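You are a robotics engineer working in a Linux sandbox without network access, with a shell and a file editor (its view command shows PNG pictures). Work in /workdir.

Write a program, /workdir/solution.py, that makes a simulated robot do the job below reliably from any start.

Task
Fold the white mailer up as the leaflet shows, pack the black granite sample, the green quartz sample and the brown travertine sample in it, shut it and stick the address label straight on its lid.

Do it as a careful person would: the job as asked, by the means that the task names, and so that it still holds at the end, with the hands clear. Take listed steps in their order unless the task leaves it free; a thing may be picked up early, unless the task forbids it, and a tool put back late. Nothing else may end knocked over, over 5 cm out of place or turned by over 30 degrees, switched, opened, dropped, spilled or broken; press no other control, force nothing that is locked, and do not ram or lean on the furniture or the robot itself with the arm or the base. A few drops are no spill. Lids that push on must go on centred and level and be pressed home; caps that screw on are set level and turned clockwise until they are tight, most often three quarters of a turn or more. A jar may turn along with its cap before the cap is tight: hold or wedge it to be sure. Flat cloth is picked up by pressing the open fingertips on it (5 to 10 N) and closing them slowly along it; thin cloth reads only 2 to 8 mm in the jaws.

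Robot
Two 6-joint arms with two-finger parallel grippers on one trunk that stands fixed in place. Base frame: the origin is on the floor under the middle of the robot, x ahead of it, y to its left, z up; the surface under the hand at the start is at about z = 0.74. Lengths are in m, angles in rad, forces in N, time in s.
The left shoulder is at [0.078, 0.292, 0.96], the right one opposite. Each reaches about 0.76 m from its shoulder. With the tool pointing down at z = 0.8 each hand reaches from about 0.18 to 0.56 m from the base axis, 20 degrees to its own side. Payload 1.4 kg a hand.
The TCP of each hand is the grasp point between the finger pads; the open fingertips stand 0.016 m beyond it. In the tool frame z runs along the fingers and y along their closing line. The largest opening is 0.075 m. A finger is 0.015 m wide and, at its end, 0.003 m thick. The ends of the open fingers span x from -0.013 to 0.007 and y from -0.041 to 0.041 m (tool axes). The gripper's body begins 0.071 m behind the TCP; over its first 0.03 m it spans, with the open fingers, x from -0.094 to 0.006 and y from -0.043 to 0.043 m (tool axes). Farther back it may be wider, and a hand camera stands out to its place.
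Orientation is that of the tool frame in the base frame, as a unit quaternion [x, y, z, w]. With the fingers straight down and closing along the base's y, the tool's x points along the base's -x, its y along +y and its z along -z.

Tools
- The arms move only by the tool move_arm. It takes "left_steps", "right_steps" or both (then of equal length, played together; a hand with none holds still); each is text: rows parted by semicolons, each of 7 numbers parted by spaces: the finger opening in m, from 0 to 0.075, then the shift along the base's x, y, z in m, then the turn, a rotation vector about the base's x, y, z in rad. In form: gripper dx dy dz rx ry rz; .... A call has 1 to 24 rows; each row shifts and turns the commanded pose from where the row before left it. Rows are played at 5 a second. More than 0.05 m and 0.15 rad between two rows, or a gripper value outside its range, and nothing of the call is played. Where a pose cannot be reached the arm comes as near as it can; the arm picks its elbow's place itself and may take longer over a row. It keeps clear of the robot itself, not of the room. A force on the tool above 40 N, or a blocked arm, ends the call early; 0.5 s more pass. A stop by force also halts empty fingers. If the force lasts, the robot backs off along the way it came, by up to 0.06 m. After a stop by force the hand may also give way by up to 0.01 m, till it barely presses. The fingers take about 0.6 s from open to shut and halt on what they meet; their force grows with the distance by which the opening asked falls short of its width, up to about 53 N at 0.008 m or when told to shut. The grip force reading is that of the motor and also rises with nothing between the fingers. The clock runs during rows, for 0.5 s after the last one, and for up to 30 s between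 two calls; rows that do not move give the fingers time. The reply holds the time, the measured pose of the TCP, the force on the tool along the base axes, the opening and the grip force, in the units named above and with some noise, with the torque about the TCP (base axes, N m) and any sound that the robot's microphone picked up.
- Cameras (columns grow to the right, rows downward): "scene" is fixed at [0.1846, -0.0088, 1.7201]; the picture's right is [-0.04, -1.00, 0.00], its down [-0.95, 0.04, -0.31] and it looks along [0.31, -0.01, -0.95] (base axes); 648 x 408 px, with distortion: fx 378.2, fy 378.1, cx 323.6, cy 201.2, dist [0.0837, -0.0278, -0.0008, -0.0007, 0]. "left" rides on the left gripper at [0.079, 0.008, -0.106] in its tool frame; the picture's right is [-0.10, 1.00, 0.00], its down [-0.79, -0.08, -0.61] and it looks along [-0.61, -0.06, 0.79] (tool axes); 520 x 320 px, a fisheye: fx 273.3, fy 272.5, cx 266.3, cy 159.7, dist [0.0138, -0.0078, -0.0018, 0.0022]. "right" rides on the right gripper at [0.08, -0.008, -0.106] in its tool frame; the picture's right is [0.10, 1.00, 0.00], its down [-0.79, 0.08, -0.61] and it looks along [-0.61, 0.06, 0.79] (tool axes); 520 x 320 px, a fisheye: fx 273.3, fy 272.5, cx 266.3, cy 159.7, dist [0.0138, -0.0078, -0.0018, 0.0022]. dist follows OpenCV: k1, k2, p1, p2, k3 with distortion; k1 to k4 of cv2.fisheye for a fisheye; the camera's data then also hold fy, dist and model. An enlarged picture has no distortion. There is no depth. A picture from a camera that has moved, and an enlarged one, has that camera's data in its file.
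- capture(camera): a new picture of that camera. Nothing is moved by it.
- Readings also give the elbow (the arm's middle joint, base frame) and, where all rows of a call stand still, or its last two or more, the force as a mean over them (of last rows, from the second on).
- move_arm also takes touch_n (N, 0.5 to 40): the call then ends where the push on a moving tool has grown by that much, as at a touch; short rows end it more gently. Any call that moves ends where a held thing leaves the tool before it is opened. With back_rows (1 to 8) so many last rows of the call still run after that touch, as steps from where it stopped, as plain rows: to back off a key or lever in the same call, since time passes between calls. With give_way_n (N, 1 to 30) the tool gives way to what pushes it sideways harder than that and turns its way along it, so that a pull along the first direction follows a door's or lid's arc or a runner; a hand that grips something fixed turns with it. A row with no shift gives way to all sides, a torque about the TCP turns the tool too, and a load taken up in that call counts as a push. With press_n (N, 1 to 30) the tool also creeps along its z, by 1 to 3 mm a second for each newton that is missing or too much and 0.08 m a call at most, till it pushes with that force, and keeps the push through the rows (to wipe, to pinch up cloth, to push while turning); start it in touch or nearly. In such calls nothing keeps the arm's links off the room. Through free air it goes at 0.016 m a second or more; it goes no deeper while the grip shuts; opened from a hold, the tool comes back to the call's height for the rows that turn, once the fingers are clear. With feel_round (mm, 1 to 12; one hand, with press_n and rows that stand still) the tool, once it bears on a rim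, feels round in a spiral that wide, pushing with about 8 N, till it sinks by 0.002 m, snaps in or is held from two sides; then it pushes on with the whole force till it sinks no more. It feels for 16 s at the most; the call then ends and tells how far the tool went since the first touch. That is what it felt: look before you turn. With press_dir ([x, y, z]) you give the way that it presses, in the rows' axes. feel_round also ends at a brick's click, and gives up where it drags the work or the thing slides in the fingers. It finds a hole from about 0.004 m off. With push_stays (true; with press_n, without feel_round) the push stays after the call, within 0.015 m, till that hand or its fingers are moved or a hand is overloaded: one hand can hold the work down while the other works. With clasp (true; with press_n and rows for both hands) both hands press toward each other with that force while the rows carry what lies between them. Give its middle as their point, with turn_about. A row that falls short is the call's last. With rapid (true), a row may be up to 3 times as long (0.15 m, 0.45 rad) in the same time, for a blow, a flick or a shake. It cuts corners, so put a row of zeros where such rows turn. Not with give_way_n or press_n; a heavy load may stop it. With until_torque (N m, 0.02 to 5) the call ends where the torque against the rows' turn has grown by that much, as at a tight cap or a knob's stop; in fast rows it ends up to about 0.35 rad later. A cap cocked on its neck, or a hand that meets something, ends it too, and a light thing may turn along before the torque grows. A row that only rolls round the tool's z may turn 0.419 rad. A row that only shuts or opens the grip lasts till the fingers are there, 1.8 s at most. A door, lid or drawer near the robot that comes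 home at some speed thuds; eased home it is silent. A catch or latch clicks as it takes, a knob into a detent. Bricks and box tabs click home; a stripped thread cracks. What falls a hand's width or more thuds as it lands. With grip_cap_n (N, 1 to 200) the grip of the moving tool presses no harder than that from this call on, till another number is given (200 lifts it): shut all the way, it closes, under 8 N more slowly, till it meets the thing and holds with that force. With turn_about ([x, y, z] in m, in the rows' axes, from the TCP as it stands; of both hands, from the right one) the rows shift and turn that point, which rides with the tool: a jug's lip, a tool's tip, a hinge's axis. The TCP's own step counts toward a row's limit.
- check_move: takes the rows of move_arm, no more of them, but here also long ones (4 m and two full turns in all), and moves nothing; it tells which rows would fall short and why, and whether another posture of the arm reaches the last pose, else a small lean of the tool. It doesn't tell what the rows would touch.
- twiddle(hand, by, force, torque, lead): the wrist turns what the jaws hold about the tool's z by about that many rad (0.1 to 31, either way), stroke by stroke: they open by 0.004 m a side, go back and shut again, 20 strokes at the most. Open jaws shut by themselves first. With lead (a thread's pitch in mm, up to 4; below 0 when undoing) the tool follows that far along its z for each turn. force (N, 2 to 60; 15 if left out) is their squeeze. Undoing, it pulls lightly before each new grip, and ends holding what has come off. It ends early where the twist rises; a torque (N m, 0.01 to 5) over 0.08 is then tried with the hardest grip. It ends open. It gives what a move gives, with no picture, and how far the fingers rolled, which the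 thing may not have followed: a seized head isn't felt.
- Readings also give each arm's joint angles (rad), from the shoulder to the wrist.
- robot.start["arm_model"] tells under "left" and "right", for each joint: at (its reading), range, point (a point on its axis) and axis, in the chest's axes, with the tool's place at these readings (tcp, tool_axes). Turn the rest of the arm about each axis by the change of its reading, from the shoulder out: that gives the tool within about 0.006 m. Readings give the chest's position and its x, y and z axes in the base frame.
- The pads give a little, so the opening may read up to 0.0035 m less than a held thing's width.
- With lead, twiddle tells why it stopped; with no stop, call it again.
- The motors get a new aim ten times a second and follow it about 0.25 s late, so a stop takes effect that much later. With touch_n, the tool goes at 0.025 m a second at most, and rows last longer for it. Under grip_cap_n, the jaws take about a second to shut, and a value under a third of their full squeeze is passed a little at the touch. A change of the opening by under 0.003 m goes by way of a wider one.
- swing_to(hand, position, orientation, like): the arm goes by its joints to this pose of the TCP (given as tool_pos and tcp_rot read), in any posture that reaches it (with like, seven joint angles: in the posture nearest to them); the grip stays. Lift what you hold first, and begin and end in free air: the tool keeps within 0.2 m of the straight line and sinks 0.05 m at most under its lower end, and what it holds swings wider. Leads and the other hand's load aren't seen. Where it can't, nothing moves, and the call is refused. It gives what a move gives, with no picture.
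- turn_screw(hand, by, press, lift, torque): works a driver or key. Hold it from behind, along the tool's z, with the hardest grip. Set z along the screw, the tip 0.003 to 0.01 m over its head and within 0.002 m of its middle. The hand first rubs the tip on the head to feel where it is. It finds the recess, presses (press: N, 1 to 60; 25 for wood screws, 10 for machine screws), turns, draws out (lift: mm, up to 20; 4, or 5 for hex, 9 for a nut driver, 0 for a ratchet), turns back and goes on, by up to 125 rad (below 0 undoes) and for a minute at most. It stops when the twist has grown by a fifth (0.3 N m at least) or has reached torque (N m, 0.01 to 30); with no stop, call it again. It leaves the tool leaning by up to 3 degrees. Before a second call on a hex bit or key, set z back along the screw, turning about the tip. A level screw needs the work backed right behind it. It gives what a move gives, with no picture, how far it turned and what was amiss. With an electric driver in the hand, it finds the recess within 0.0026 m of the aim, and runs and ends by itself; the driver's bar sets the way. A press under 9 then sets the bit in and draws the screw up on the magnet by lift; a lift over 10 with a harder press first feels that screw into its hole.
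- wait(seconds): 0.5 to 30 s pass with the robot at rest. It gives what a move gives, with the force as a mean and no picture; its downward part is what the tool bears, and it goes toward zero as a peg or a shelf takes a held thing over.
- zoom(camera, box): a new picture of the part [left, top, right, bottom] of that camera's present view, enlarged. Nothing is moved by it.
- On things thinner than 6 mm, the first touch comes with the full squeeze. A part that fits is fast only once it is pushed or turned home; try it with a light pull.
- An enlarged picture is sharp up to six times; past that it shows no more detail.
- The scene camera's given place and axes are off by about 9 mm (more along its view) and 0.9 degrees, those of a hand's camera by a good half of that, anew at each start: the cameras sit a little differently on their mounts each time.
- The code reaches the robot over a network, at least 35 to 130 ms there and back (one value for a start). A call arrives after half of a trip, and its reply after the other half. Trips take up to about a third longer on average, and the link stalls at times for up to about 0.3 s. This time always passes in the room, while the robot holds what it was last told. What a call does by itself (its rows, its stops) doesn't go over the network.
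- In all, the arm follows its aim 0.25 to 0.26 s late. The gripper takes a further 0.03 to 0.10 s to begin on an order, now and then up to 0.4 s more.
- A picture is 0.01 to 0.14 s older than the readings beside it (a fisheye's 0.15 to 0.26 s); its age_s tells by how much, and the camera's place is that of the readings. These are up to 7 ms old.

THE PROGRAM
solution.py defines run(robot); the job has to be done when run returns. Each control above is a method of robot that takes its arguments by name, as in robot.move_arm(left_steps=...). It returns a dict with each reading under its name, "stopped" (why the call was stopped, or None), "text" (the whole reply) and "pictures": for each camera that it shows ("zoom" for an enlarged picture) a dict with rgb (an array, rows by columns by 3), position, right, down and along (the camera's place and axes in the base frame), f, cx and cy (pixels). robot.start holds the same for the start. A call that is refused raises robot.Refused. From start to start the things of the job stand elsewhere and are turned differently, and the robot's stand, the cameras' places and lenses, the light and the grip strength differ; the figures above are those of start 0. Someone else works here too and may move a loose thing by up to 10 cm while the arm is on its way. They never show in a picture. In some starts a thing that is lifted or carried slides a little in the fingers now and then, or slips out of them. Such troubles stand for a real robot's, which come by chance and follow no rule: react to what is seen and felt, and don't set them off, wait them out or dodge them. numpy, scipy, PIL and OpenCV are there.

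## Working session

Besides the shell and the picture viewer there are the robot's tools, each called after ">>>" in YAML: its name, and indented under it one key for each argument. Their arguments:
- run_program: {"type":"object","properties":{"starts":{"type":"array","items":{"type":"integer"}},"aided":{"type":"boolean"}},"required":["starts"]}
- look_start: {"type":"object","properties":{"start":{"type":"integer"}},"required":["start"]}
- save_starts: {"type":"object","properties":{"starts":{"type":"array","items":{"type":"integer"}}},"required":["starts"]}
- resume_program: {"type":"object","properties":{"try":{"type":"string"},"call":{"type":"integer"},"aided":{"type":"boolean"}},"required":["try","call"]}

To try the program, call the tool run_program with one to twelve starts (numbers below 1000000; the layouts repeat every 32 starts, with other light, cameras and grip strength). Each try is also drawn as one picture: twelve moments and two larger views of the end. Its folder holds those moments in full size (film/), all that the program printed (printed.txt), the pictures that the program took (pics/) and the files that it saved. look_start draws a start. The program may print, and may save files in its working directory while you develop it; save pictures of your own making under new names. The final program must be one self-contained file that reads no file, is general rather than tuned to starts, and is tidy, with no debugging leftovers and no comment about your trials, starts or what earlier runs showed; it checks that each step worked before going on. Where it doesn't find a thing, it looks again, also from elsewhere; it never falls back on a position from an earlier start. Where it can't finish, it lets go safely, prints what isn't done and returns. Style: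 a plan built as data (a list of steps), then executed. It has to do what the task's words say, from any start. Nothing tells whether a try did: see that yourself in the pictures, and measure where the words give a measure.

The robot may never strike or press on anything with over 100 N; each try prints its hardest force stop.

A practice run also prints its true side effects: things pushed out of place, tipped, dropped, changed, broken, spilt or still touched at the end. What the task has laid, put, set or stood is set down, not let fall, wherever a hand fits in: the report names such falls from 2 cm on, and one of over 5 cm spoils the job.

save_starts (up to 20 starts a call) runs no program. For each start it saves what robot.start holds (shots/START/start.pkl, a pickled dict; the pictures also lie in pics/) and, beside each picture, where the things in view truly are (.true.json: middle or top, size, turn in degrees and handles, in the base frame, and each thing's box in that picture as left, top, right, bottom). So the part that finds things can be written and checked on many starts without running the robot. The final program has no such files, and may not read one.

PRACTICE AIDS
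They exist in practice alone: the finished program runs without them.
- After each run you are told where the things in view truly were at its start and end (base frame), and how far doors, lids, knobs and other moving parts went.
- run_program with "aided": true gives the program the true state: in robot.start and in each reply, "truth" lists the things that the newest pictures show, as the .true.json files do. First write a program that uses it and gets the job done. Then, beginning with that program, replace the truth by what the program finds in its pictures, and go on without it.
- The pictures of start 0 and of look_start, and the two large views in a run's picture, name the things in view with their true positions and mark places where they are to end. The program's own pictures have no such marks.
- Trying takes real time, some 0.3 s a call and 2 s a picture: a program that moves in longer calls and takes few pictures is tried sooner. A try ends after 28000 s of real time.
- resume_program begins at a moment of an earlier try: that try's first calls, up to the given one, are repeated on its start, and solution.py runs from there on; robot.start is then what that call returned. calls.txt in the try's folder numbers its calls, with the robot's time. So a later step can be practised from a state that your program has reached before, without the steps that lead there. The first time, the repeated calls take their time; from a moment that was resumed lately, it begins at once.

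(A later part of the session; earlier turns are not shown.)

```bash
cd /workdir; wc -l src/*; cat dev/build.sh; cat src/a_geom.py src/b_arms.py
```

```text
   215 src/a_geom.py
   299 src/b_arms.py
   434 src/c_eyes.py
   148 src/d_things.py
   187 src/e_ways.py
   161 src/f_job.py
   158 src/g_places.py
   189 src/h_stones.py
   367 src/i_fold.py
   217 src/j_lid.py
    39 src/y_plan.py
  2414 total
#!/bin/bash
cat /workdir/src/[a-y]_*.py > /workdir/${1:-solution.py}
"""Folds the mailer, packs the three stone samples, shuts the lid and sticks the label on.

Lengths are in mm and angles in degrees; poses are 4 x 4 matrices.  A hand's pose is that of
the point between its fingertips.  The mailer's frame has u to the right and v toward the lid.
"""
import re

import cv2
import numpy as np
from scipy import ndimage, optimize
from scipy.spatial import cKDTree
from scipy.spatial.transform import Rotation

L, R = "left", "right"
SIDE = {L: -1, R: 1}
OTHER = {L: R, R: L}
EX, EY, UP = np.eye(3)
TABLE = 740.0
CARD = 3.0
TIP = 16.0
WIDE = 75.0


# ---------------------------------------------------------------- geometry

def unit(v):
    v = np.asarray(v, float)
    return v / np.linalg.norm(v)


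def shift(*d):
    T = np.eye(4)
    T[:3, 3] = d[0] if len(d) == 1 else d
    return T


def spun(vector, about=(0, 0, 0)):
    """The turn by a rotation vector about a point."""
    T = np.eye(4)
    T[:3, :3] = cv2.Rodrigues(np.radians(np.array(vector, float)))[0]
    T[:3, 3] = about - T[:3, :3] @ about
    return T


def turn(axis, angle, about=(0, 0, 0)):
    return spun(unit(axis) * angle, about)


def nudge(six, about=(0, 0, 0)):
    return shift(six[:3]) @ spun(six[3:], about)


def frame(at, z, y):
    z = unit(z)
    y = unit(y - z * np.dot(y, z))
    T = shift(at)
    T[:3, :3] = np.column_stack([np.cross(y, z), y, z])
    return T


def inverse(T):
    return np.linalg.inv(T)


def apply(T, points):
    return np.asarray(points, float) @ T[:3, :3].T + T[:3, 3]


def rotvec(T):
    return np.degrees(Rotation.from_matrix(T[:3, :3]).as_rotvec())


def heading(angle):
    return np.array([np.cos(np.radians(angle)), np.sin(np.radians(angle)), 0.0])


def yaw_of(T):
    return np.degrees(np.arctan2(T[1, 0], T[0, 0]))


def wrap(angle, period=360.0):
    return (angle + period / 2) % period - period / 2


def lying(x, y, yaw, z=TABLE + CARD / 2):
    return shift(x, y, z) @ turn(UP, yaw)


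def posed(x, y, z, yaw, pitch=0, roll=0):
    return lying(x, y, yaw, z) @ turn(EX, pitch) @ turn(EY, roll)


def between(A, B):
    """The shift and the rotation vector that lead from one pose to another."""
    return np.r_[(B - A)[:3, 3], rotvec(B @ inverse(A))]


def blend(A, B, share):
    return nudge(between(A, B) * share, A[:3, 3]) @ A


def sided(hand, T):
    """A pose given for the right hand in the mailer's frame, mirrored if it is for the left."""
    return T if hand == R else np.diag([-1, 1, 1, 1.0]) @ T @ np.diag([1, -1, 1, 1.0])


def tool(at, out, ahead, spin):
    """A right hand that leans outward and toward +v; at spin 0 its jaws close along u, at 90 along v."""
    z = -unit([np.tan(np.radians(out)), np.tan(np.radians(ahead)), 1])
    return frame(at, z, np.cross(z, heading(spin - 90)))


def along_outline(outline, step):
    corners = np.array(outline, float)
    points = [np.linspace(a, b, max(1, int(np.linalg.norm(b - a) / step)), endpoint=False)
              for a, b in zip(corners, np.roll(corners, -1, 0))]
    return np.pad(np.vstack(points), ((0, 0), (0, 1)))


def inside(outline, points, rim=0.0):
    """Which points lie within a convex outline that runs anticlockwise."""
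    corners = np.array(outline, float)
    sides = np.roll(corners, -1, 0) - corners
    normals = np.c_[sides[:, 1], -sides[:, 0]] / np.linalg.norm(sides, axis=1)[:, None]
    return (points[..., :2] @ normals.T - (corners * normals).sum(1)).max(-1) < rim


def over_outline(outline, step):
    low, high = np.min(outline, 0), np.max(outline, 0)
    grid = np.mgrid[low[0]:high[0]:step, low[1]:high[1]:step, :1].reshape(3, -1).T
    return np.vstack([grid[inside(outline, grid, -2)], along_outline(outline, step)])


def rectangle(a, b):
    return [(a / 2, -b / 2), (a / 2, b / 2), (-a / 2, b / 2), (-a / 2, -b / 2)]


def block_points(T, size):
    """Points on the top and the sides of a block, whose pose is that of the middle of its foot."""
    outline = rectangle(*size[:2])
    rings = [along_outline(outline, 10) + (0, 0, z) for z in np.arange(0, size[2], 10)]
    return apply(T, np.vstack(rings + [over_outline(outline, 10) + (0, 0, size[2])]))


# ---------------------------------------------------------------- the mailer

def blank():
    """The panels of the flat blank: name -> (parent, point on the crease, way out, outline)."""
    def both(half):
        return half + [(-u, v) for u, v in half[::-1]]

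    panels = {
        "base": (None, None, None, both([(83.2, -54), (83.2, 54)])),
        "front": ("base", (0, -54), (0, -1), both([(80.3, -128.5), (80.3, -54)])),
        "back": ("base", (0, 54), (0, 1), both([(80.3, 54), (80.3, 128.5)])),
        "lid": ("back", (0, 128.5), (0, 1), both([(72.3, 128.5), (72.3, 233)])),
        "flap": ("lid", (0, 233), (0, 1), both([(67.3, 233), (67.3, 280), (64.6, 290.1), (56.4, 298.3), (46.3, 301)])),
    }
    ear = [(80, 57), (129.3, 57), (129.3, 110.5), (104.5, 125), (80, 126)]
    wing = [(72.3, 130.3), (96, 136.6), (114, 149), (137.5, 175.5), (137.5, 203), (72.3, 225.5)]
    for side, s in SIDE.items():
        for name, parent, at, outline in (
                ("outer", "base", 83.2, [(83.2, -55.2), (158.2, -55.2), (158.2, 55.2), (83.2, 55.2)]),
                ("top", side + " outer", 158.2, [(158.2, -51), (165, -51), (165, 51), (158.2, 51)]),
                ("inner", side + " top", 165, [(165, -51), (237.3, -48), (237.3, 48), (165, 51)]),
                ("back ear", "back", 80, ear),
                ("front ear", "front", 80, [(u, -v) for u, v in ear[::-1]]),
                ("wing", "lid", 72.3, wing)):
            panels[side + " " + name] = (parent, (s * at, 0), (s, 0), [(s * u, v) for u, v in outline[::s]])
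    return panels


PANELS = blank()
CREASES = list(PANELS)[1:]
ENDS = ("front", "back")
PANEL_POINTS = {name: over_outline(panel[3], 10) for name, panel in PANELS.items()}


def hangs_on(name, crease):
    return name is not None and (name == crease or hangs_on(PANELS[name][0], crease))


class Mailer:
    """The pose of the mailer's base and the angle of each crease."""

    def __init__(self, pose, angles=None):
        self.pose = pose
        self.angles = {**dict.fromkeys(CREASES, 0.0), **(angles or {})}
        self.known = {"base": pose}

    def bent(self, angles):
        return Mailer(self.pose, {**self.angles, **angles})

    def at(self, pose):
        return Mailer(pose, self.angles)

    def panel(self, name):
        """The transform from the flat blank to where this panel is."""
        if name not in self.known:
            parent, point, out, _ = PANELS[name]
            self.known[name] = self.panel(parent) @ turn((out[1], -out[0], 0), self.angles[name], (*point, 0))
        return self.known[name]

    def faces(self):
        return [apply(self.panel(name), np.pad(panel[3], ((0, 0), (0, 1)))) for name, panel in PANELS.items()]

    def point(self, name, u, v, w=0.0):
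        return apply(self.panel(name), (u, v, w))

    def grip(self, name, u, v, way, flip=1):
        """A hand with the panel between its fingers, which point along `way` in the flat blank."""
        return self.panel(name) @ frame((u, v, 0), heading(way), flip * UP)

    def points(self, without=()):
        return np.vstack([apply(self.panel(name), P) for name, P in PANEL_POINTS.items() if name not in without])


# ---------------------------------------------------------------- the arms

SHOULDER = {L: np.array([60.0, 300, 960]), R: np.array([60.0, -300, 960])}
UPPER_ARM, FOREARM, WRIST_LINK = 264.0, np.array([245.0, 60.0]), 74.0
WRIST = np.array([-44.0, 0, -182.3])
JOINT_MIDDLE, JOINT_SWAY = np.array([0, 15, 88.5, 0, 0, 0]), np.array([170, 103, 86.5, 88, 88, 118])
CHEST_X, CHEST_Z = 168.0, 875.0
CAMERA_RADIUS = 22

# Balls that cover a finger (y from its inner face), the rest of the hand and the arm's links.
FINGER_BALLS = np.array([(0, 1, -5, 6), (-2, 3, -16, 8), (-14, 3, -16, 7), (-4, 5, -30, 10), (-26, 5, -30, 10), (-8, 9, -46, 14),
                         (-42, 9, -46, 14), (-10, 13, -62, 16), (-44, 13, -62, 16), (-78, 13, -64, 16)], float)
HAND_BALLS = np.array([(x, y, -92, 24) for x in (-18, -44, -70) for y in (-22, 22)]
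                      + [(20, 0, -135, 15), (52, 0, -135, 15), (86, 0, -131, CAMERA_RADIUS), (-44, 0, -130, 36), (-44, 0, -160, 36)], float)
LINK_RADII = np.array([35, 35, 34, 36] + [41] * 6 + [43] * 2, float)
RADII = np.r_[FINGER_BALLS[:, 3], FINGER_BALLS[:, 3], HAND_BALLS[:, 3], LINK_RADII]
FINGERS = 2 * len(FINGER_BALLS)
HAND_PARTS = (np.r_[:10], np.r_[10:20], np.r_[7:10, 17:26])
GUARD = np.where(np.arange(len(RADII)) >= len(RADII) - len(LINK_RADII) - 2, 12.0, 0.0)


class Trouble(Exception):
    """A step did not work out."""


def joints_for(hand, T):
    """The arm's joint angles (rad) for hand poses, and how many degrees they keep from their ends."""
    wrist = T[..., :3, :3] @ WRIST + T[..., :3, 3] - SHOULDER[hand]
    swing = np.arctan2(wrist[..., 1], wrist[..., 0])
    out = np.stack([np.cos(swing), np.sin(swing), 0 * swing], -1)
    x, z = T[..., :3, 0], T[..., :3, 2]
    sideways = np.arcsin(np.clip(np.sum(z * np.cross(UP, out), -1), -1, 1))
    pitch = np.arctan2(-z[..., 2], np.sum(z * out, -1))
    top = np.sin(pitch)[..., None] * out + np.cos(pitch)[..., None] * UP
    roll = np.arctan2(np.sum(np.cross(x, top) * z, -1), -np.sum(x * top, -1))
    radius = np.sum(wrist * out, -1)
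    far, high = radius - 20 - WRIST_LINK * np.cos(pitch), wrist[..., 2] + WRIST_LINK * np.sin(pitch)
    span, lower = np.hypot(far, high), np.linalg.norm(FOREARM)
    lift = np.arctan2(far, high) - np.arccos(np.clip((UPPER_ARM ** 2 + span ** 2 - lower ** 2) / (2 * UPPER_ARM * span), -1, 1))
    slope = np.arctan2(UPPER_ARM * np.cos(lift) - high, far - UPPER_ARM * np.sin(lift)) + np.arctan2(FOREARM[1], FOREARM[0])
    q = np.stack([swing, lift, slope - lift + np.pi / 2, pitch - slope, sideways, roll], -1)
    spare = (JOINT_SWAY - np.abs(np.degrees(q) - JOINT_MIDDLE)).min(-1)
    return q, np.minimum(spare, np.minimum(UPPER_ARM + lower - 8 - span, radius - 110) / 2)


def arm_at(hand, q):
    """The hand's poses for joint angles, and the middles of the balls that cover the links."""
    q = np.moveaxis(q, -1, 0)[..., None]
    out = np.cos(q[0]) * EX + np.sin(q[0]) * EY

    def axes(slope):
        return np.cos(slope) * out - np.sin(slope) * UP, np.sin(slope) * out + np.cos(slope) * UP

    slope = q[1] + q[2] - np.pi / 2
    along, top = axes(slope + q[3])
    shoulder = SHOULDER[hand] + 20 * out
    elbow = shoulder + UPPER_ARM * axes(q[1])[1]
    knuckle = elbow + FOREARM[0] * axes(slope)[0] + FOREARM[1] * axes(slope)[1]
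    wrist = knuckle + WRIST_LINK * along
    z = np.cos(q[4]) * along + np.sin(q[4]) * np.cross(UP, out)
    x = np.sin(q[5]) * np.cross(top, z) - np.cos(q[5]) * top
    T = np.zeros(x.shape[:-1] + (4, 4))
    T[..., :3, :] = np.stack([x, np.cross(z, x), z, wrist - WRIST[0] * x - WRIST[2] * z], -1)
    T[..., 3, 3] = 1
    links = [wrist, wrist + 40 * top, (wrist + knuckle) / 2, knuckle] + [elbow + (knuckle - elbow) * t for t in np.arange(6) / 6]
    return T, np.stack(links + [shoulder + (elbow - shoulder) * t for t in (0.4, 0.7)], -2)


def within_reach(hand, T):
    """A pose with the same place of the fingertips, leaning otherwise where a joint would be near its end."""
    for _ in range(12):
        q = np.clip(np.degrees(joints_for(hand, T)[0]) - JOINT_MIDDLE, 5 - JOINT_SWAY, JOINT_SWAY - 5) + JOINT_MIDDLE
        near = arm_at(hand, np.radians(q))[0]
        T = shift((T - near)[:3, 3]) @ near
    return T


def joints_moved(hand, T, offsets):
    q = joints_for(hand, T)[0]
    return arm_at(hand, q + np.radians(offsets))[0] @ inverse(arm_at(hand, q)[0]) @ T


def truly(hand, T, errors):
    """Where a hand is that reads as T, given the errors of the arm's joints and of its foot."""
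    return nudge(errors[6:], SHOULDER[hand]) @ joints_moved(hand, T, errors[:6])


def as_read(hand, T, errors):
    return joints_moved(hand, inverse(nudge(errors[6:], SHOULDER[hand])) @ T, -errors[:6])


def balls_at(hand, q, gap):
    T, links = arm_at(hand, q)
    finger = FINGER_BALLS[:, :3] + (0, gap / 2, 0)
    local = np.vstack([finger, finger * (1, -1, 1), HAND_BALLS[:, :3]])
    return np.concatenate([local @ np.swapaxes(T[..., :3, :3], -1, -2) + T[..., None, :3, 3], links], -2)


def before_chest(points, radii):
    """How far the middles of balls keep from the chest, which the larger ones may overlap a little."""
    return np.maximum(points[..., 0] - CHEST_X, points[..., 2] - CHEST_Z) + np.where(radii == CAMERA_RADIUS, -3, radii / 3)


class Room:
    """What an arm has to keep clear of: the table, the chest, points on things and the other arm."""

    def __init__(self, points, other=None, bulk=0, floor=TABLE):
        self.tree = cKDTree(points)
        self.other, self.floor = other, floor
        self.radii = RADII + bulk * np.isin(np.arange(len(RADII)), (0, len(FINGER_BALLS)))

    def clearance(self, balls):
        """The free space round each ball."""
        fixed = np.minimum(balls[..., 2] - self.floor, before_chest(balls, RADII))
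        free = np.minimum(fixed, self.tree.query(balls, distance_upper_bound=90)[0])
        if self.other is not None:
            squares = (balls ** 2).sum(-1)[..., None] + (self.other ** 2).sum(-1) - 2 * balls @ self.other.T
            free = np.minimum(free, (np.sqrt(np.abs(squares)) - RADII - GUARD).min(-1) - GUARD)
        return free - self.radii

    def route(self, hand, start, goal, gap):
        """Joint angles to go through, bent away from all that is near the straight way."""
        def ways(bends, count):
            t = np.linspace(0, 1, count)[:, None]
            shapes = np.stack([np.interp(t[:, 0], np.linspace(0, 1, 5), row) for row in np.eye(5)[1:4]], 1)
            q = start + t * (goal - start) + shapes @ bends
            limit = np.maximum(np.radians(JOINT_SWAY - 4), np.abs(start + t * (goal - start) - np.radians(JOINT_MIDDLE)))
            return np.radians(JOINT_MIDDLE) + np.clip(q - np.radians(JOINT_MIDDLE), -limit, limit)

        def judge(bends, count):
            balls = balls_at(hand, ways(bends, count), gap)
            free = self.clearance(balls).min(-1)
            steps = np.linalg.norm(np.diff(balls[..., :-len(LINK_RADII), :], axis=-3), axis=-1).max(-1)
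            danger = np.exp(np.minimum((24 - np.minimum(free[..., 1:], free[..., :-1] + steps) + steps / 4) / 5, 12))
            return (steps * (1 + danger)).sum(-1), free, steps.sum(-1)

        rng = np.random.default_rng(0)
        best = np.zeros((3, 6))
        count = int(np.clip(judge(best, 12)[2] / 12, 8, 48))
        cost, free, _ = judge(best, count)
        wanted = min(22, free[0] - 3, free[-1] - 3)
        straight = free.min() >= wanted and (np.mean(free > 20) > 0.6 or count < 12)
        for spread in () if straight else (0.1, 0.3, 0.15, 0.5, 0.2, 0.1, 0.35, 0.15, 0.08, 0.1, 0.05, 0.05):
            noise = (rng.normal(size=(40, 1, 6)) * [[0.7], [1], [0.7]] + rng.normal(size=(40, 3, 6)) / 2) * [0.5, 0.7, 0.7, 1, 1, 1]
            tries = best * rng.uniform(0.6, 1.05, (40, 1, 1)) + spread * noise
            costs, frees, _ = judge(tries, count)
            if costs.min() < cost:
                best, cost, free = tries[costs.argmin()], costs.min(), frees[costs.argmin()]
        if free.min() < min(wanted, 4) - 3:
            raise Trouble("the %s hand has no free way" % hand)
        return ways(best, 13 if best.any() else 2 + int(np.abs(goal - start).max() / 0.25))[1:]


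class Arms:
    """Moves the hands through poses and keeps track of what they were last told."""

    def __init__(self, robot):
        self.robot = robot
        self.reply = robot.start
        self.heard = ""
        self.carrying = None
        self.errors = {hand: np.zeros(12) for hand in SIDE}
        self.aim = {hand: self.pose(hand) for hand in SIDE}
        self.gap = {hand: min(WIDE, self.opening(hand)) for hand in SIDE}

    def pose(self, hand):
        T = shift(1000 * np.array(self.reply[hand + "_tool_pos"]))
        T[:3, :3] = Rotation.from_quat(self.reply[hand + "_tcp_rot"]).as_matrix()
        return truly(hand, T @ shift(0, 0, TIP), self.errors[hand])

    def correct(self, hand, errors):
        self.aim[hand] = truly(hand, as_read(hand, self.aim[hand], self.errors[hand]), errors)
        self.errors[hand] = errors.copy()

    def opening(self, hand):
        return 1000 * self.reply[hand + "_opening"]

    def force(self, hand):
        return np.array(self.reply[hand + "_wrist_force"])

    def spare(self, hand, poses):
        """How far the joints keep from their ends in these poses."""
        first = joints_for(hand, poses)[1]
        return np.where(first < -8, first, joints_for(hand, as_read(hand, poses, self.errors[hand]))[1])

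    def balls(self, hand):
        return balls_at(hand, joints_for(hand, self.pose(hand))[0], self.gap[hand])

    def _rows(self, paths, gaps, step):
        """The rows of move_arm for these poses, and for each row the number of the pose it leads to."""
        rows, leads_to = {hand: [] for hand in paths}, []
        for i in range(len(next(iter(paths.values())))):
            legs = {}
            for hand, poses in paths.items():
                a, b = (as_read(hand, T, self.errors[hand]) @ shift(0, 0, -TIP) for T in (poses[i - 1] if i else self.aim[hand], poses[i]))
                legs[hand] = np.r_[(b - a)[:3, 3] / 1000, np.radians(rotvec(b @ inverse(a)))]
            size = max(max(np.linalg.norm(leg[:3]) * 1000, np.linalg.norm(leg[3:]) * 220) for leg in legs.values())
            count = max(1, int(np.ceil(size / step)))
            leads_to += [i] * count
            for hand, leg in legs.items():
                rows[hand] += [" ".join("%.6f" % x for x in (gaps[hand][i] / 1000, *leg / count))] * count
        return rows, leads_to

    def move(self, paths, gaps=None, step=30, **options):
        """Runs the hands through their lists of poses; True where a touch ended it."""
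        gaps = {hand: np.broadcast_to((gaps or {}).get(hand, self.gap[hand]), len(poses)) for hand, poses in paths.items()}
        rows, leads_to = self._rows(paths, gaps, step)
        self.gap.update({hand: gaps[hand][-1] for hand in paths})
        fell_short = False
        for first in range(0, len(leads_to), 24):
            self.reply = self.robot.move_arm(**{hand + "_steps": ";".join(rows[hand][first:first + 24]) for hand in rows}, **options)
            self.heard += self.reply["text"]
            why = self.reply["stopped"]
            misses = re.findall(r"short by ([\d.]+) m and ([\d.]+) rad", self.reply["text"])
            fell_short = fell_short or bool(misses)
            out_of_reach = any(float(far) > 0.02 or float(angle) > 0.2 for far, angle in misses)
            if why or out_of_reach:
                self.unload(*paths)
                if why and "left the tool" in why and not self.carrying:
                    row = re.search(r"row (\d+)", why)
                    rest = leads_to[min(first + (int(row.group(1)) if row else 1), len(leads_to)) - 1]
                    return self.move({hand: paths[hand][rest:] for hand in paths}, {hand: gaps[hand][rest:] for hand in paths}, step, **options)
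                if out_of_reach or "touch_n" not in options:
                    raise Trouble(why or "a pose is out of reach")
                return True
        self.aim.update({hand: self.pose(hand) if fell_short else poses[-1] for hand, poses in paths.items()})
        return False

    def follow(self, paths, gaps=None, slack=15, step=10, **options):
        """Like move, but makes up for what the soft joints fall short, by `slack` at most; tells what is missing in the end."""
        lead = {hand: np.zeros((2, 3)) for hand in paths}
        paths = {hand: [within_reach(hand, T) for T in poses] for hand, poses in paths.items()}
        for i in range(len(next(iter(paths.values())))):
            for _ in range(3):
                self.move({hand: [poses[i]] for hand, poses in paths.items()}, gaps and {hand: gaps[hand][i] for hand in gaps}, step, **options)
                most = 0
                for hand, poses in paths.items():
                    now = self.pose(hand)
                    wish = lead[hand] + [(poses[i] - now)[:3, 3], 3 * rotvec(poses[i] @ inverse(now))]
                    more = wish * np.minimum(1, slack / (np.linalg.norm(wish, axis=1, keepdims=True) + 1e-9)) - lead[hand]
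                    lead[hand] += more
                    self.aim[hand] = shift(-more[0]) @ turn(more[1] + 1e-9, -np.linalg.norm(more[1]) / 3, poses[i][:3, 3]) @ self.aim[hand]
                    most = max(most, np.linalg.norm(more[0]))
                if most < 2.5:
                    break
        return max(np.linalg.norm((poses[-1] - self.pose(hand))[:3, 3]) for hand, poses in paths.items())

    def go(self, hand, *poses, gap=None, **options):
        return self.move({hand: poses}, None if gap is None else {hand: gap}, **options)

    def back_off(self, hand, distance, **options):
        self.go(hand, self.aim[hand] @ shift(0, 0, -distance), **options)

    def lift(self, hand, height, **options):
        return self.go(hand, shift(0, 0, height) @ self.aim[hand], **options)

    def travel(self, hand, T, things, gap=None, bulk=0):
        """Goes through free air, round the things and the other arm."""
        gap = self.gap[hand] if gap is None else gap
        T = within_reach(hand, T)
        if self.spare(hand, T) < -4:
            raise Trouble("the %s hand cannot take a pose" % hand)
        self.unload(hand)
        start, goal = joints_for(hand, np.array([self.aim[hand], T]))[0]
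        way = Room(things, self.balls(OTHER[hand]), bulk).route(hand, start, goal, max(gap, self.gap[hand]))
        self.go(hand, *arm_at(hand, way)[0], gap=gap)

    def jaws(self, hand, gap, **options):
        self.go(hand, *[self.aim[hand]] * 3, gap=gap, **options)

    def settle(self, goals):
        """Makes up for what the soft joints fall short of the goals."""
        self.unload(*goals)
        self.move({hand: [T] for hand, T in goals.items()})

    def unload(self, *hands):
        """Takes the places of hands that bear nothing as what they were told."""
        self.aim.update({hand: self.pose(hand) for hand in hands})

    def touch(self, hand, depth, force=7):
        """Lowers a hand till it meets something."""
        return self.lift(hand, -depth, touch_n=force)

    def press(self, hand, force, drag=np.zeros(3)):
        """Lets a hand that touches something bear down on it from now on."""
        self.go(hand, *[shift(drag * min(row / 4, 1)) @ self.aim[hand] for row in range(8)], press_n=force, press_dir=[0, 0, -1], push_stays=True)
        self.unload(hand)

    def grip(self, hand, least, most, what):
        """Shuts the jaws and makes sure that they hold something of about that thickness."""
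        self.jaws(hand, 0, grip_cap_n=200)
        if not least < self.opening(hand) < most:
            raise Trouble("the %s hand has missed %s" % (hand, what))

    def wait(self, seconds):
        self.reply = self.robot.wait(seconds=seconds)
        self.heard += self.reply["text"]
```

```bash
cd /workdir; cat src/c_eyes.py
```

```text
# ---------------------------------------------------------------- pictures

class Picture:
    """A camera's picture, with the pose it came with and the one it is believed to have."""

    def __init__(self, shot, camera="scene"):
        self.shot, self.camera = shot, camera
        self.pose = self.given = np.eye(4)
        self.given[:3] = np.column_stack([shot["right"], shot["down"], shot["along"], 1000 * np.array(shot["position"])])
        self.free = np.pad(np.full(np.array(shot["rgb"].shape[:2]) - 6, 255, np.uint8), 3)
        self.rgb = cv2.GaussianBlur(shot["rgb"].astype(np.float32), (0, 0), 0.7)
        logs = np.log(self.rgb + 12)
        self.layers = np.dstack([logs[..., 2] - logs[..., 0], logs[..., 2], self.rgb.max(2)])
        bright = self.rgb[..., 2] >= np.percentile(self.rgb[..., 2], 88)
        self.white = min(np.median(self.layers[bright][:, 0]), -0.05)

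    def pixels(self, points):
        """Where points appear."""
        shot, P = self.shot, apply(inverse(self.pose), points)
        k = np.r_[shot.get("dist", []), np.zeros(5)]
        if shot.get("model") == "fisheye":
            off = np.hypot(P[..., :1], P[..., 1:2]) + 1e-9
            angle = np.minimum(np.arctan2(off, P[..., 2:]), 1.4)
            xy = P[..., :2] / off * angle * np.polyval([*k[3::-1], 1], angle ** 2)
        else:
            xy = P[..., :2] / np.maximum(P[..., 2:], 1)
            square = np.minimum((xy ** 2).sum(-1, keepdims=True), 2)
            xy = xy * (np.polyval([k[4], k[1], k[0], 1], square) + 2 * xy @ k[[3, 2], None]) + square * k[[3, 2]]
        return xy * (shot["f"], shot.get("fy", shot["f"])) + (shot["cx"], shot["cy"])

    def blot(self, hand, balls):
        """Marks what the balls of an arm hide."""
        radii = RADII * (0.8 if hand == self.camera else 1.1)
        for part in HAND_PARTS if hand == self.camera else ():
            cv2.fillConvexPoly(self.free, cv2.convexHull(self.pixels(balls[part]).astype(np.int32)), 0)
        depths = apply(inverse(self.pose), balls)[:, 2]
        distances = np.linalg.norm(balls - self.pose[:3, 3], axis=1)
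        for pixel, radius, depth, distance in zip(self.pixels(balls), radii, depths, distances):
            if depth > radius + 15:
                cv2.circle(self.free, tuple(int(c) for c in pixel), int(self.shot["f"] * radius / distance), 0, -1)

    def shows(self, pixels):
        return self.sample(self.free, pixels) > 200

    def sample(self, image, pixels):
        spots = np.clip(pixels, -9, 9999).astype(np.float32).reshape(len(pixels), -1, 2)
        values = cv2.remap(image, spots, None, cv2.INTER_LINEAR, borderMode=cv2.BORDER_REPLICATE)
        return values.reshape(pixels.shape[:-1] + image.shape[2:])

    def edges_near(self, pixels, normals, reach, plain):
        """For each pixel the offsets along its normal and the strengths of the likeliest edges of a white face.

        A `plain` edge leads to something darker or more coloured, any other to more white card.
        """
        span = int(min(reach.max(), 60)) + 3
        offsets = np.arange(-span, span + 1.0)
        lines = pixels[:, None] + offsets[:, None] * normals[:, None]
        along = normals[:, None, ::-1] * (1, -1)
        tint, light, top = np.moveaxis(np.mean([self.sample(self.layers, lines + t * along) for t in (-3, -1, 1, 3)], 0), -1, 0)
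        drop = lambda values: np.roll(values, 1, 1) - np.roll(values, -1, 1)
        white = np.clip((tint - self.white + 0.32) / 0.12, 0, 1) * (top > 70)
        white = np.maximum(np.roll(white, 2, 1), np.roll(white, -2, 1) * ~plain[:, None])
        step = np.where(plain[:, None], np.maximum(drop(tint) / 0.1, 0) + np.maximum(drop(light) / 0.4, 0),
                        np.abs(drop(tint)) / 0.2 + np.abs(drop(light)) / 0.2)
        before, after = np.roll(step, 1, 1), np.roll(step, -1, 1)
        peaks = (step >= before) & (step > after) & (np.abs(offsets) <= np.minimum(reach, span - 3)[:, None])
        beside_black = np.minimum(np.roll(top, -3, 1), np.roll(top, -6, 1)) < 60
        strength = peaks * white * step ** 2 / (0.25 + step ** 2) * np.where(beside_black, 0.3, 1) * self.shows(lines)
        best = np.argsort(-strength, 1)[:, :5]
        exact = offsets + (after - before) / np.maximum(2 * (2 * step - before - after), 1e-6)
        return np.take_along_axis(exact, best, 1), np.take_along_axis(strength, best, 1)


def match(gains, offsets, strengths, noise, start, tries):
    """The unknowns (a priori standard normal) that lay most model edges on edges found, and each edge's weight."""
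    spread = np.linalg.norm(gains, axis=1)
    z = start + np.random.default_rng(0).normal(size=(tries, len(start))) * np.linspace(0, 1.2, tries)[:, None]
    for share in (0.6, 0.4, 0.3, 0.2, 0.12, 0.07, 0.04, 0.02, 0, 0):
        width = noise + share * np.minimum(spread, np.abs(offsets).max() / 3)
        likely = strengths * np.exp(-0.5 * ((offsets - ((z - start) @ gains.T)[..., None]) / width[:, None]) ** 2)
        total = likely.sum(-1) + 1e-9
        weights = total / (total + 0.15) / (width ** 2 * 8)
        aims = (likely * offsets).sum(-1) / total + gains @ start
        weighted = gains.T * weights[:, None]
        z = np.linalg.solve(weighted @ gains + np.eye(len(start)), weighted @ aims[..., None])[..., 0]
    best = np.argmax(np.log(1 + total / 0.15).sum(1) / 8 - (z ** 2).sum(1) / 2)
    return z[best], weights[best], total[best]


def rim_of(name):
    """Points on a panel's rim, the way out at each, and the crease that it lies on, if any."""
    outline = np.array(PANELS[name][3], float)
    points = along_outline(outline, 4)
    sides = np.roll(points, -1, 0) - points
    points, out = points + sides / 2, np.cross(sides, UP) / np.linalg.norm(sides, axis=1)[:, None]
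    creases = np.full(len(points), "", object)
    for other, (parent, _, _, around) in PANELS.items():
        if name == parent or other == PANELS[name][0]:
            creases[inside(around, points + out, 0)] = other if name == parent else name
    u, v = np.abs(points[:, :2]).T
    plain = ~((name == "front") & (u < 12) & (v > 125)) & ~((u > 236) & (v > 17) & (v < 39))
    return points[plain], out[plain], creases[plain]


RIMS = {name: rim_of(name) for name in PANELS}


def card_before(panels, eye, points):
    """How far before each point the line of sight first meets a panel; -inf where it meets none."""
    first = np.full(len(points), -np.inf)
    for name, T in panels.items():
        a, b = apply(inverse(T), eye), apply(inverse(T), points)
        share = a[2] / (a[2] - b[:, 2] + 1e-9)
        hit = (share > 0) & inside(PANELS[name][3], a + share[:, None] * (b - a))
        first = np.where(hit, np.maximum(first, (1 - share) * np.linalg.norm(b - a, axis=1)), first)
    return first


def mailer_edges(box, eye):
    """The edges of white faces that can be seen: points, directions, ways out, whether plain, and panel names."""
    panels = {name: box.panel(name) for name in PANELS}
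    found = []
    for name, (points, out, creases) in RIMS.items():
        if name.endswith("ear") and box.angles[name.split()[0] + " inner"] > 80:
            continue
        T = panels[name]
        sight = apply(inverse(T), eye) - points
        sight /= np.linalg.norm(sight, axis=1)[:, None]
        face = np.sign(sight[0, 2]) * UP
        cut = (creases == "") & ((sight * out).sum(1) > 0.25)
        near = cut | (np.abs(sight[:, 2]) > 0.06) & np.array([not crease or box.angles[crease] > 35 for crease in creases])
        away = (out - cut[:, None] * face) @ T[:3, :3].T
        for keep, side in ((near, 1), (cut & (T[2, 2] < 0.9), -1)):
            found.append([part[keep] for part in (apply(T, points + side * face * CARD / 2), np.cross(UP, out) @ T[:3, :3].T, side * away,
                                                  cut, (creases != "") & (face[2] > 0), np.full(len(points), name, object))])
    points, ways, away, cut, hollow, names = (np.concatenate(part) for part in zip(*found))
    across = np.cross(points - eye, ways)
    broadside = np.linalg.norm(across, axis=1) > 0.45 * np.linalg.norm(points - eye, axis=1)
    across *= (np.sign((across * away).sum(1)) / np.linalg.norm(across, axis=1))[:, None]
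    within, here, beyond = (card_before(panels, eye, points + off * across) for off in (-3, 0, 5))
    seen = broadside & np.isfinite(within) & (here < 3) & (cut | (beyond < 10)) & ~(hollow & np.isfinite(beyond))
    plain = cut | ~np.isfinite(beyond)
    seen &= plain | (np.abs(beyond) > 4)
    return points[seen], ways[seen], across[seen], plain[seen], names[seen]


def edge_ways(layers, faint):
    """The cosine and sine of twice the way of each edge in an image, faded out where the edge is faint."""
    down, right = np.gradient(cv2.GaussianBlur(layers.astype(np.float32), (0, 0), 0.8).reshape(*layers.shape[:2], -1), axis=(0, 1))
    return np.array([(down ** 2 - right ** 2).sum(2), (2 * down * right).sum(2)]) / ((down ** 2 + right ** 2).sum(2) + faint ** 2)


class TopView:
    """A picture laid out on a level plane, with x down the rows and y along them."""

    def __init__(self, picture, middle, reach, grain):
        self.middle, self.grain, self.eye = np.array(middle, float), grain, picture.pose[:3, 3]
        self.half = int(reach / grain)
        self.points = self.middle + grain * np.mgrid[-self.half:self.half + 1, -self.half:self.half + 1, :1].transpose(1, 2, 3, 0)[:, :, 0]
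        pixels = picture.pixels(self.points)
        self.known = picture.shows(pixels)
        self.rgb = picture.sample(picture.rgb, pixels)
        self.tint, _, self.light = np.moveaxis(picture.sample(picture.layers, pixels), -1, 0)
        self.grey = np.clip((self.tint - picture.white + 0.22) / 0.08, -1, 1)
        self.white = np.where(self.light > 85, self.grey, -1)

    def cover(self, shapes, rim=0):
        """What convex shapes hide, with a rim round it."""
        mask = np.zeros(self.known.shape, np.uint8)
        for points in shapes:
            rays = points - self.eye
            spots = (self.eye + rays * (self.middle[2] - self.eye[2]) / np.minimum(rays[:, 2:], -20) - self.middle) / self.grain + self.half
            cv2.fillConvexPoly(mask, cv2.convexHull(np.round(16 * spots[:, 1::-1]).astype(np.int32)), 1, shift=4)
        return cv2.distanceTransform(1 - mask, cv2.DIST_L2, 5) * self.grain <= rim if rim else mask > 0

    def pattern(self, shapes, rim):
        """Positive on the shapes and negative round them."""
        within = self.cover(shapes)
        around = self.cover(shapes, rim) & ~within
        return within / within.sum() - around / around.sum()

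    def outline(self, shapes):
        """Two patterns that go with the fields of edge_ways."""
        ways = edge_ways(self.cover(shapes), 1)
        ways *= np.hypot(*ways) > 0.01
        return list(ways / np.hypot(*ways).sum())

    def find(self, fields, patterns, yaws, height, reach=np.inf):
        """The level pose at which the patterns, made for a pose, agree best with the fields, and how well."""
        best = (None, -np.inf)
        for yaw in yaws:
            pose, score = lying(*self.middle[:2], yaw, height), np.where(np.linalg.norm(self.points - self.middle, axis=2) > reach, -9.0, 0)
            for field, pattern in zip(fields, patterns(pose)):
                size = np.abs(np.argwhere(pattern) - self.half).max()
                kernel = pattern[self.half - size:self.half + size + 1, self.half - size:self.half + size + 1]
                score += cv2.filter2D((field * self.known).astype(np.float32), -1, kernel, borderType=cv2.BORDER_CONSTANT)
            if score.max() > best[1]:
                best = (lying(*self.points.reshape(-1, 3)[score.argmax(), :2], yaw, height), score.max())
        return best


# ---------------------------------------------------------------- knowing where things are

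UNKNOWNS = {"pose": slice(0, 6), "creases": slice(6, 22), "scene": slice(22, 28), L: slice(28, 46), R: slice(46, 64)}
ARM_DOUBT = [4, 4, 7, 0.6, 0.6, 0.6] + [0.7, 0.8, 1, 2, 2, 2] + [7, 5, 2.5, 0.3, 0.7, 0.3]
FIRST_DOUBT = np.r_[15, 15, 0.1, 0.03, 0.03, 4, np.full(16, 0.1), 7, 7, 10, 0.8, 0.8, 0.8, ARM_DOUBT, ARM_DOUBT]
FINGERTIP = np.array([3.7, 1.6, 0])


class Eyes:
    """A Kalman filter for the mailer's pose and creases and the errors of cameras and arms, fed with edges."""

    def __init__(self, robot, arms):
        self.robot, self.arms = robot, arms
        self.box = Mailer(lying(430, 0, -90))
        self.errors = np.zeros(len(FIRST_DOUBT))
        self.doubt = np.diag(FIRST_DOUBT ** 2)
        self.mount = {hand: inverse(arms.pose(hand)) @ Picture(robot.start["pictures"][hand]).given for hand in SIDE}
        self.whole = Picture(robot.start["pictures"]["scene"])
        self.changed = {}
        self.loose = dict.fromkeys(CREASES, 1.0)
        self.pictures = []

    def camera_pose(self, picture, errors):
        own = errors[UNKNOWNS[picture.camera]]
        if picture.camera == "scene":
            return nudge(own, picture.given[:3, 3]) @ picture.given
        mount = self.mount[picture.camera]
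        return truly(picture.camera, picture.given @ inverse(mount), own[6:]) @ mount @ nudge(own[:6])

    def take(self, camera="scene", around=None):
        """A new picture, from the scene camera enlarged round some points if they are given."""
        if around is None:
            picture = Picture(self.robot.capture(camera=camera)["pictures"][camera], camera)
        else:
            self.whole.pose = self.camera_pose(self.whole, self.errors)
            pixels, size = self.whole.pixels(around), np.array(self.whole.rgb.shape[1::-1])
            low = np.clip(pixels.min(0) - 16, 0, size - 40)
            high = np.clip(pixels.max(0) + 16, low + 39, size - 1)
            picture = Picture(self.robot.zoom(camera="scene", box=[int(c) for c in (*low, *high)])["pictures"]["zoom"])
        picture.pose = self.camera_pose(picture, self.errors)
        for hand in SIDE:
            picture.blot(hand, self.arms.balls(hand))
        return picture

    def _edges(self, picture, box):
        """The mailer's edges in view: points, pixels, normals, pixels moved per mm, whether plain, and panel names."""
        points, ways, across, plain, names = mailer_edges(box, picture.pose[:3, 3])
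        pixels = picture.pixels(points)
        normals = (picture.pixels(points + 0.1 * ways) - pixels)[:, ::-1] * (1, -1)
        normals /= np.linalg.norm(normals, axis=1)[:, None] + 1e-12
        scale = ((picture.pixels(points + 0.1 * across) - pixels) * normals).sum(1, keepdims=True) / 0.1
        seen = picture.shows(pixels)
        return [part[seen] for part in (points, pixels, normals * np.sign(scale), np.abs(scale) * across, plain, names)]

    def _gains(self, picture, box, errors, points, slopes, names):
        """How far each edge moves in the picture with each of the unknowns."""
        def turning(axis, about):
            return (np.cross(np.radians(axis), points - about) * slopes).sum(1)

        gains = np.zeros((len(points), len(errors)))
        gains[:, :3] = slopes @ box.pose[:3, :3]
        gains[:, 3:6] = np.transpose([turning(axis, box.pose[:3, 3]) for axis in box.pose[:3, :3].T])
        for i, crease in enumerate(CREASES, 6):
            _, at, out, _ = PANELS[crease]
            moved = np.isin(names, [name for name in PANELS if hangs_on(name, crease)])
            gains[:, i] = moved * turning(box.panel(crease)[:3, :3] @ (out[1], -out[0], 0), box.point(crease, *at))
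        here = self.camera_pose(picture, errors)
        for i in np.arange(len(errors))[UNKNOWNS[picture.camera]]:
            step = between(here, self.camera_pose(picture, errors + 0.01 * np.eye(len(errors))[i])) / 0.01
            gains[:, i] = -slopes @ step[:3] - turning(step[3:], here[:3, 3])
        return gains

    def _fit(self, pictures):
        """The mailer, errors and doubt that the pictures lead to, and the share of the edges that they bear out."""
        count = len(self.errors)
        root = np.linalg.cholesky(self.doubt + 1e-9 * np.eye(count))
        z = np.zeros(count + 6 * len(pictures))

        def state():
            change = root @ z[:count]
            angles = {name: self.box.angles[name] + more for name, more in zip(CREASES, change[UNKNOWNS["creases"]])}
            return Mailer(self.box.pose @ nudge(change[:6]), angles), self.errors + change

        for tries, reach in ((48, 2.5), (16, 1), (1, 0.3), (1, 0.1)):
            box, errors = state()
            rows = []
            for k, picture in enumerate(pictures):
                own = slice(count + 6 * k, count + 6 * k + 6)
                shake = np.repeat((0.3, 0.01) if picture.camera == "scene" else (0.8, 0.2), 3)
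                pose = self.camera_pose(picture, errors)
                picture.pose = nudge(z[own] * shake, pose[:3, 3]) @ pose
                points, pixels, normals, slopes, plain, names = self._edges(picture, box)
                if len(points) >= 20:
                    gains = np.zeros((len(points), len(z)))
                    gains[:, :count] = self._gains(picture, box, errors, points, slopes, names) @ root
                    gains[:, own] = -np.c_[slopes, np.cross(points - pose[:3, 3], np.radians(slopes))] * shake
                    found = picture.edges_near(pixels, normals, 4 + reach * np.linalg.norm(gains, axis=1), plain)
                    rows.append((gains, *found, np.hypot(0.7, 0.5 * np.linalg.norm(slopes, axis=1)), plain))
            if not rows:
                return self.box, self.errors, self.doubt, 0.0
            gains, offsets, strengths, noise, plain = (np.concatenate(part) for part in zip(*rows))
            _, sizes, basis = np.linalg.svd(gains, full_matrices=False)
            basis = basis[sizes > 0.05]
            found, weights, agreement = match(gains @ basis.T, offsets, strengths, noise, basis @ z, tries)
            z = found @ basis
        left = np.linalg.inv((gains.T * weights) @ gains + np.eye(len(z)))[:count, :count]
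        return *state(), root @ left @ root.T, np.sum(agreement[plain] > 0.2) / (plain.sum() + 8)

    def _likeness(self, pictures, box, panels):
        """How well the pictures bear out some of the panels."""
        total = 0
        for picture in pictures:
            _, pixels, normals, slopes, plain, names = self._edges(picture, box)
            own = np.isin(names, panels)
            if own.any():
                width = 1 + 1.3 * np.linalg.norm(slopes[own], axis=1)
                offsets, strengths = picture.edges_near(pixels[own], normals[own], 3 * width, plain[own])
                likely = (strengths * np.exp(-0.5 * (offsets / width[:, None]) ** 2)).max(1)
                total += np.sum((likely - 0.4) * np.where(plain[own], 1, 0.3))
        return total

    def _scan(self):
        """Like _fit for the hands' pictures and a new one, after trying out the angles of the creases that were worked on."""
        pictures = self.pictures + [self.take(around=self.box.points())]
        left = sorted(self.changed, key=CREASES.index)
        while left:
            crease, box = left.pop(0), self._fit(pictures)[0]
            angles, expected = self.changed[crease]
            panels = [name for name in PANELS if hangs_on(name, crease) and not any(hangs_on(name, other) for other in left)]
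            scores = [self._likeness(pictures, box.bent({crease: angle}), panels) for angle in angles]
            self.box = self.box.bent({crease: angles[np.argmax(np.maximum(scores, 0) - np.minimum(np.abs(angles - expected) / 8, 4))]})
        return self._fit(pictures)

    def _accept(self, box, errors, doubt):
        self.box, self.errors, self.doubt = box, errors, doubt
        for hand in SIDE:
            self.arms.correct(hand, errors[UNKNOWNS[hand]][6:])

    def _forget(self, index, spread):
        self.doubt[index], self.doubt[:, index] = 0, 0
        self.doubt[index, index] = np.square(spread)

    def expect(self, angles, spread=10, or_as_before=False):
        """Notes the angles that creases should have now."""
        for crease, angle in angles.items():
            self._forget(6 + CREASES.index(crease), spread)
            if or_as_before:
                low, high = sorted((angle, self.box.angles[crease]))
                self.changed[crease] = np.arange(max(low - 15, -10), min(high + 25, 96 if crease in ENDS else 180), 2.5), angle
        self.box = self.box.bent(angles)

    def fix(self, angles):
        """Notes the angles that creases keep from now on."""
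        self.expect(angles, 1)
        self.loose.update(dict.fromkeys(angles, 0))

    def expect_pose(self, pose, slide, twist, tilt=0.2):
        self.box = self.box.at(pose)
        self._forget(np.arange(6), (slide, slide, 1.5 * tilt, tilt, tilt, twist))

    def search(self):
        """Looks for the blank all over the table."""
        view = TopView(self.take(), (500, 0, TABLE + CARD), 480, 4)
        pose, _ = view.find([view.white], lambda at: [view.pattern(self.box.at(at).faces(), 30)], np.arange(0, 360, 5), TABLE + CARD / 2)
        self.expect_pose(pose, 15, 4)

    def search_round(self, pose, reach, twist):
        """Looks for the mailer round a pose."""
        def patterns(at):
            faces = self.box.at(at).faces()
            return [view.pattern(faces, 30) / 2] + view.outline(faces)

        view = TopView(self.take(), pose[:3, 3], 480, 4)
        fields = [view.grey, *edge_ways(np.dstack([100 * view.tint, 30 * np.log(view.light + 12)]), 3)]
        self.expect_pose(view.find(fields, patterns, yaw_of(pose) + np.arange(-twist, twist + 1, 5), pose[2, 3], reach)[0], 18, 4)

    def look(self, *hands, slide=6, tilt=0.2, creep=2.5, least=0.38):
        """Finds the mailer on the table again, by the scene camera and the cameras of these hands; False if they do not show it."""
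        before = lying(*self.box.pose[:2, 3], yaw_of(self.box.pose))
        self.box = self.box.at(before)
        self._forget([2, 3, 4], 0)
        self.doubt[:22, :22] += np.diag(np.r_[slide, slide, 1.5 * tilt, tilt, tilt, slide / 2, creep * np.array(list(self.loose.values()))] ** 2)
        self.pictures = [self.take(hand) for hand in hands]
        prior = self.box, self.errors, self.doubt.copy()
        found = self._scan()
        for enough, reach, twist in ((0.55, 130, 40), (least, 250, 180)):
            if found[-1] < enough:
                self.search_round(before, reach, twist)
                found = max(found, self._scan(), key=lambda fit: fit[-1] + 0.05 * (fit is found))
        self.support = found[-1]
        if self.support < least:
            self._accept(*prior)
            return False
        self._accept(*found[:-1])
        self.changed = {}
        return True

    def look_aloft(self, guesses, hand):
        """How the mailer hangs in the air, from some guesses; the first of them if the pictures do not tell."""
        prior = self.box, self.errors, self.doubt.copy()
        pictures, fits = [self.take(hand), self.take(around=np.vstack([box.points() for box in guesses]))], []
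        self._forget(np.arange(22), [6, 6, 6, 3, 3, 5] + [3] * 16)
        for self.box in guesses:
            fits.append(self._fit(pictures))
        self._accept(*prior)
        box, _, _, self.support = max(fits, key=lambda fit: fit[-1] + 0.05 * (fit is fits[0]))
        return box if self.support > 0.45 else guesses[0]

    def learn_fingertips(self, hand, pictures):
        """Sets a hand's camera right by where its open fingertips are in pictures with changing backgrounds."""
        picture, light = pictures[0], np.max([picture.layers[..., 2] for picture in pictures], 0)
        own = np.arange(UNKNOWNS[hand].start, UNKNOWNS[hand].start + 6)

        def pixel(tip, errors):
            picture.pose = self.mount[hand] @ nudge(errors)
            return picture.pixels(tip)

        for side in (-1, 1):
            tip = (FINGERTIP + (0, WIDE / 2, 0)) * (1, side, 1)
            guess = pixel(tip, self.errors[own])
            spots = guess + np.mgrid[-16:16:0.25, -16:16:0.25].T
            dark = picture.sample(light, spots) < 150
            if dark[:8].any() or not dark[-8:].any():
                continue
            top = np.argmax(dark.any(1))
            found = np.array([spots[top:top + 6][dark[top:top + 6]][:, 0].mean(), spots[top, 0, 1]])
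            gains = np.zeros((2, len(self.errors)))
            gains[:, own] = np.transpose([pixel(tip, self.errors[own] + 0.01 * e) - guess for e in np.eye(6)]) / 0.01
            trust = self.doubt @ gains.T @ np.linalg.inv(gains @ self.doubt @ gains.T + 0.7 ** 2 * np.eye(2))
            change = trust @ (found - guess)
            self._accept(self.box.at(self.box.pose @ nudge(change[:6])), self.errors + change, self.doubt - trust @ gains @ self.doubt)
```

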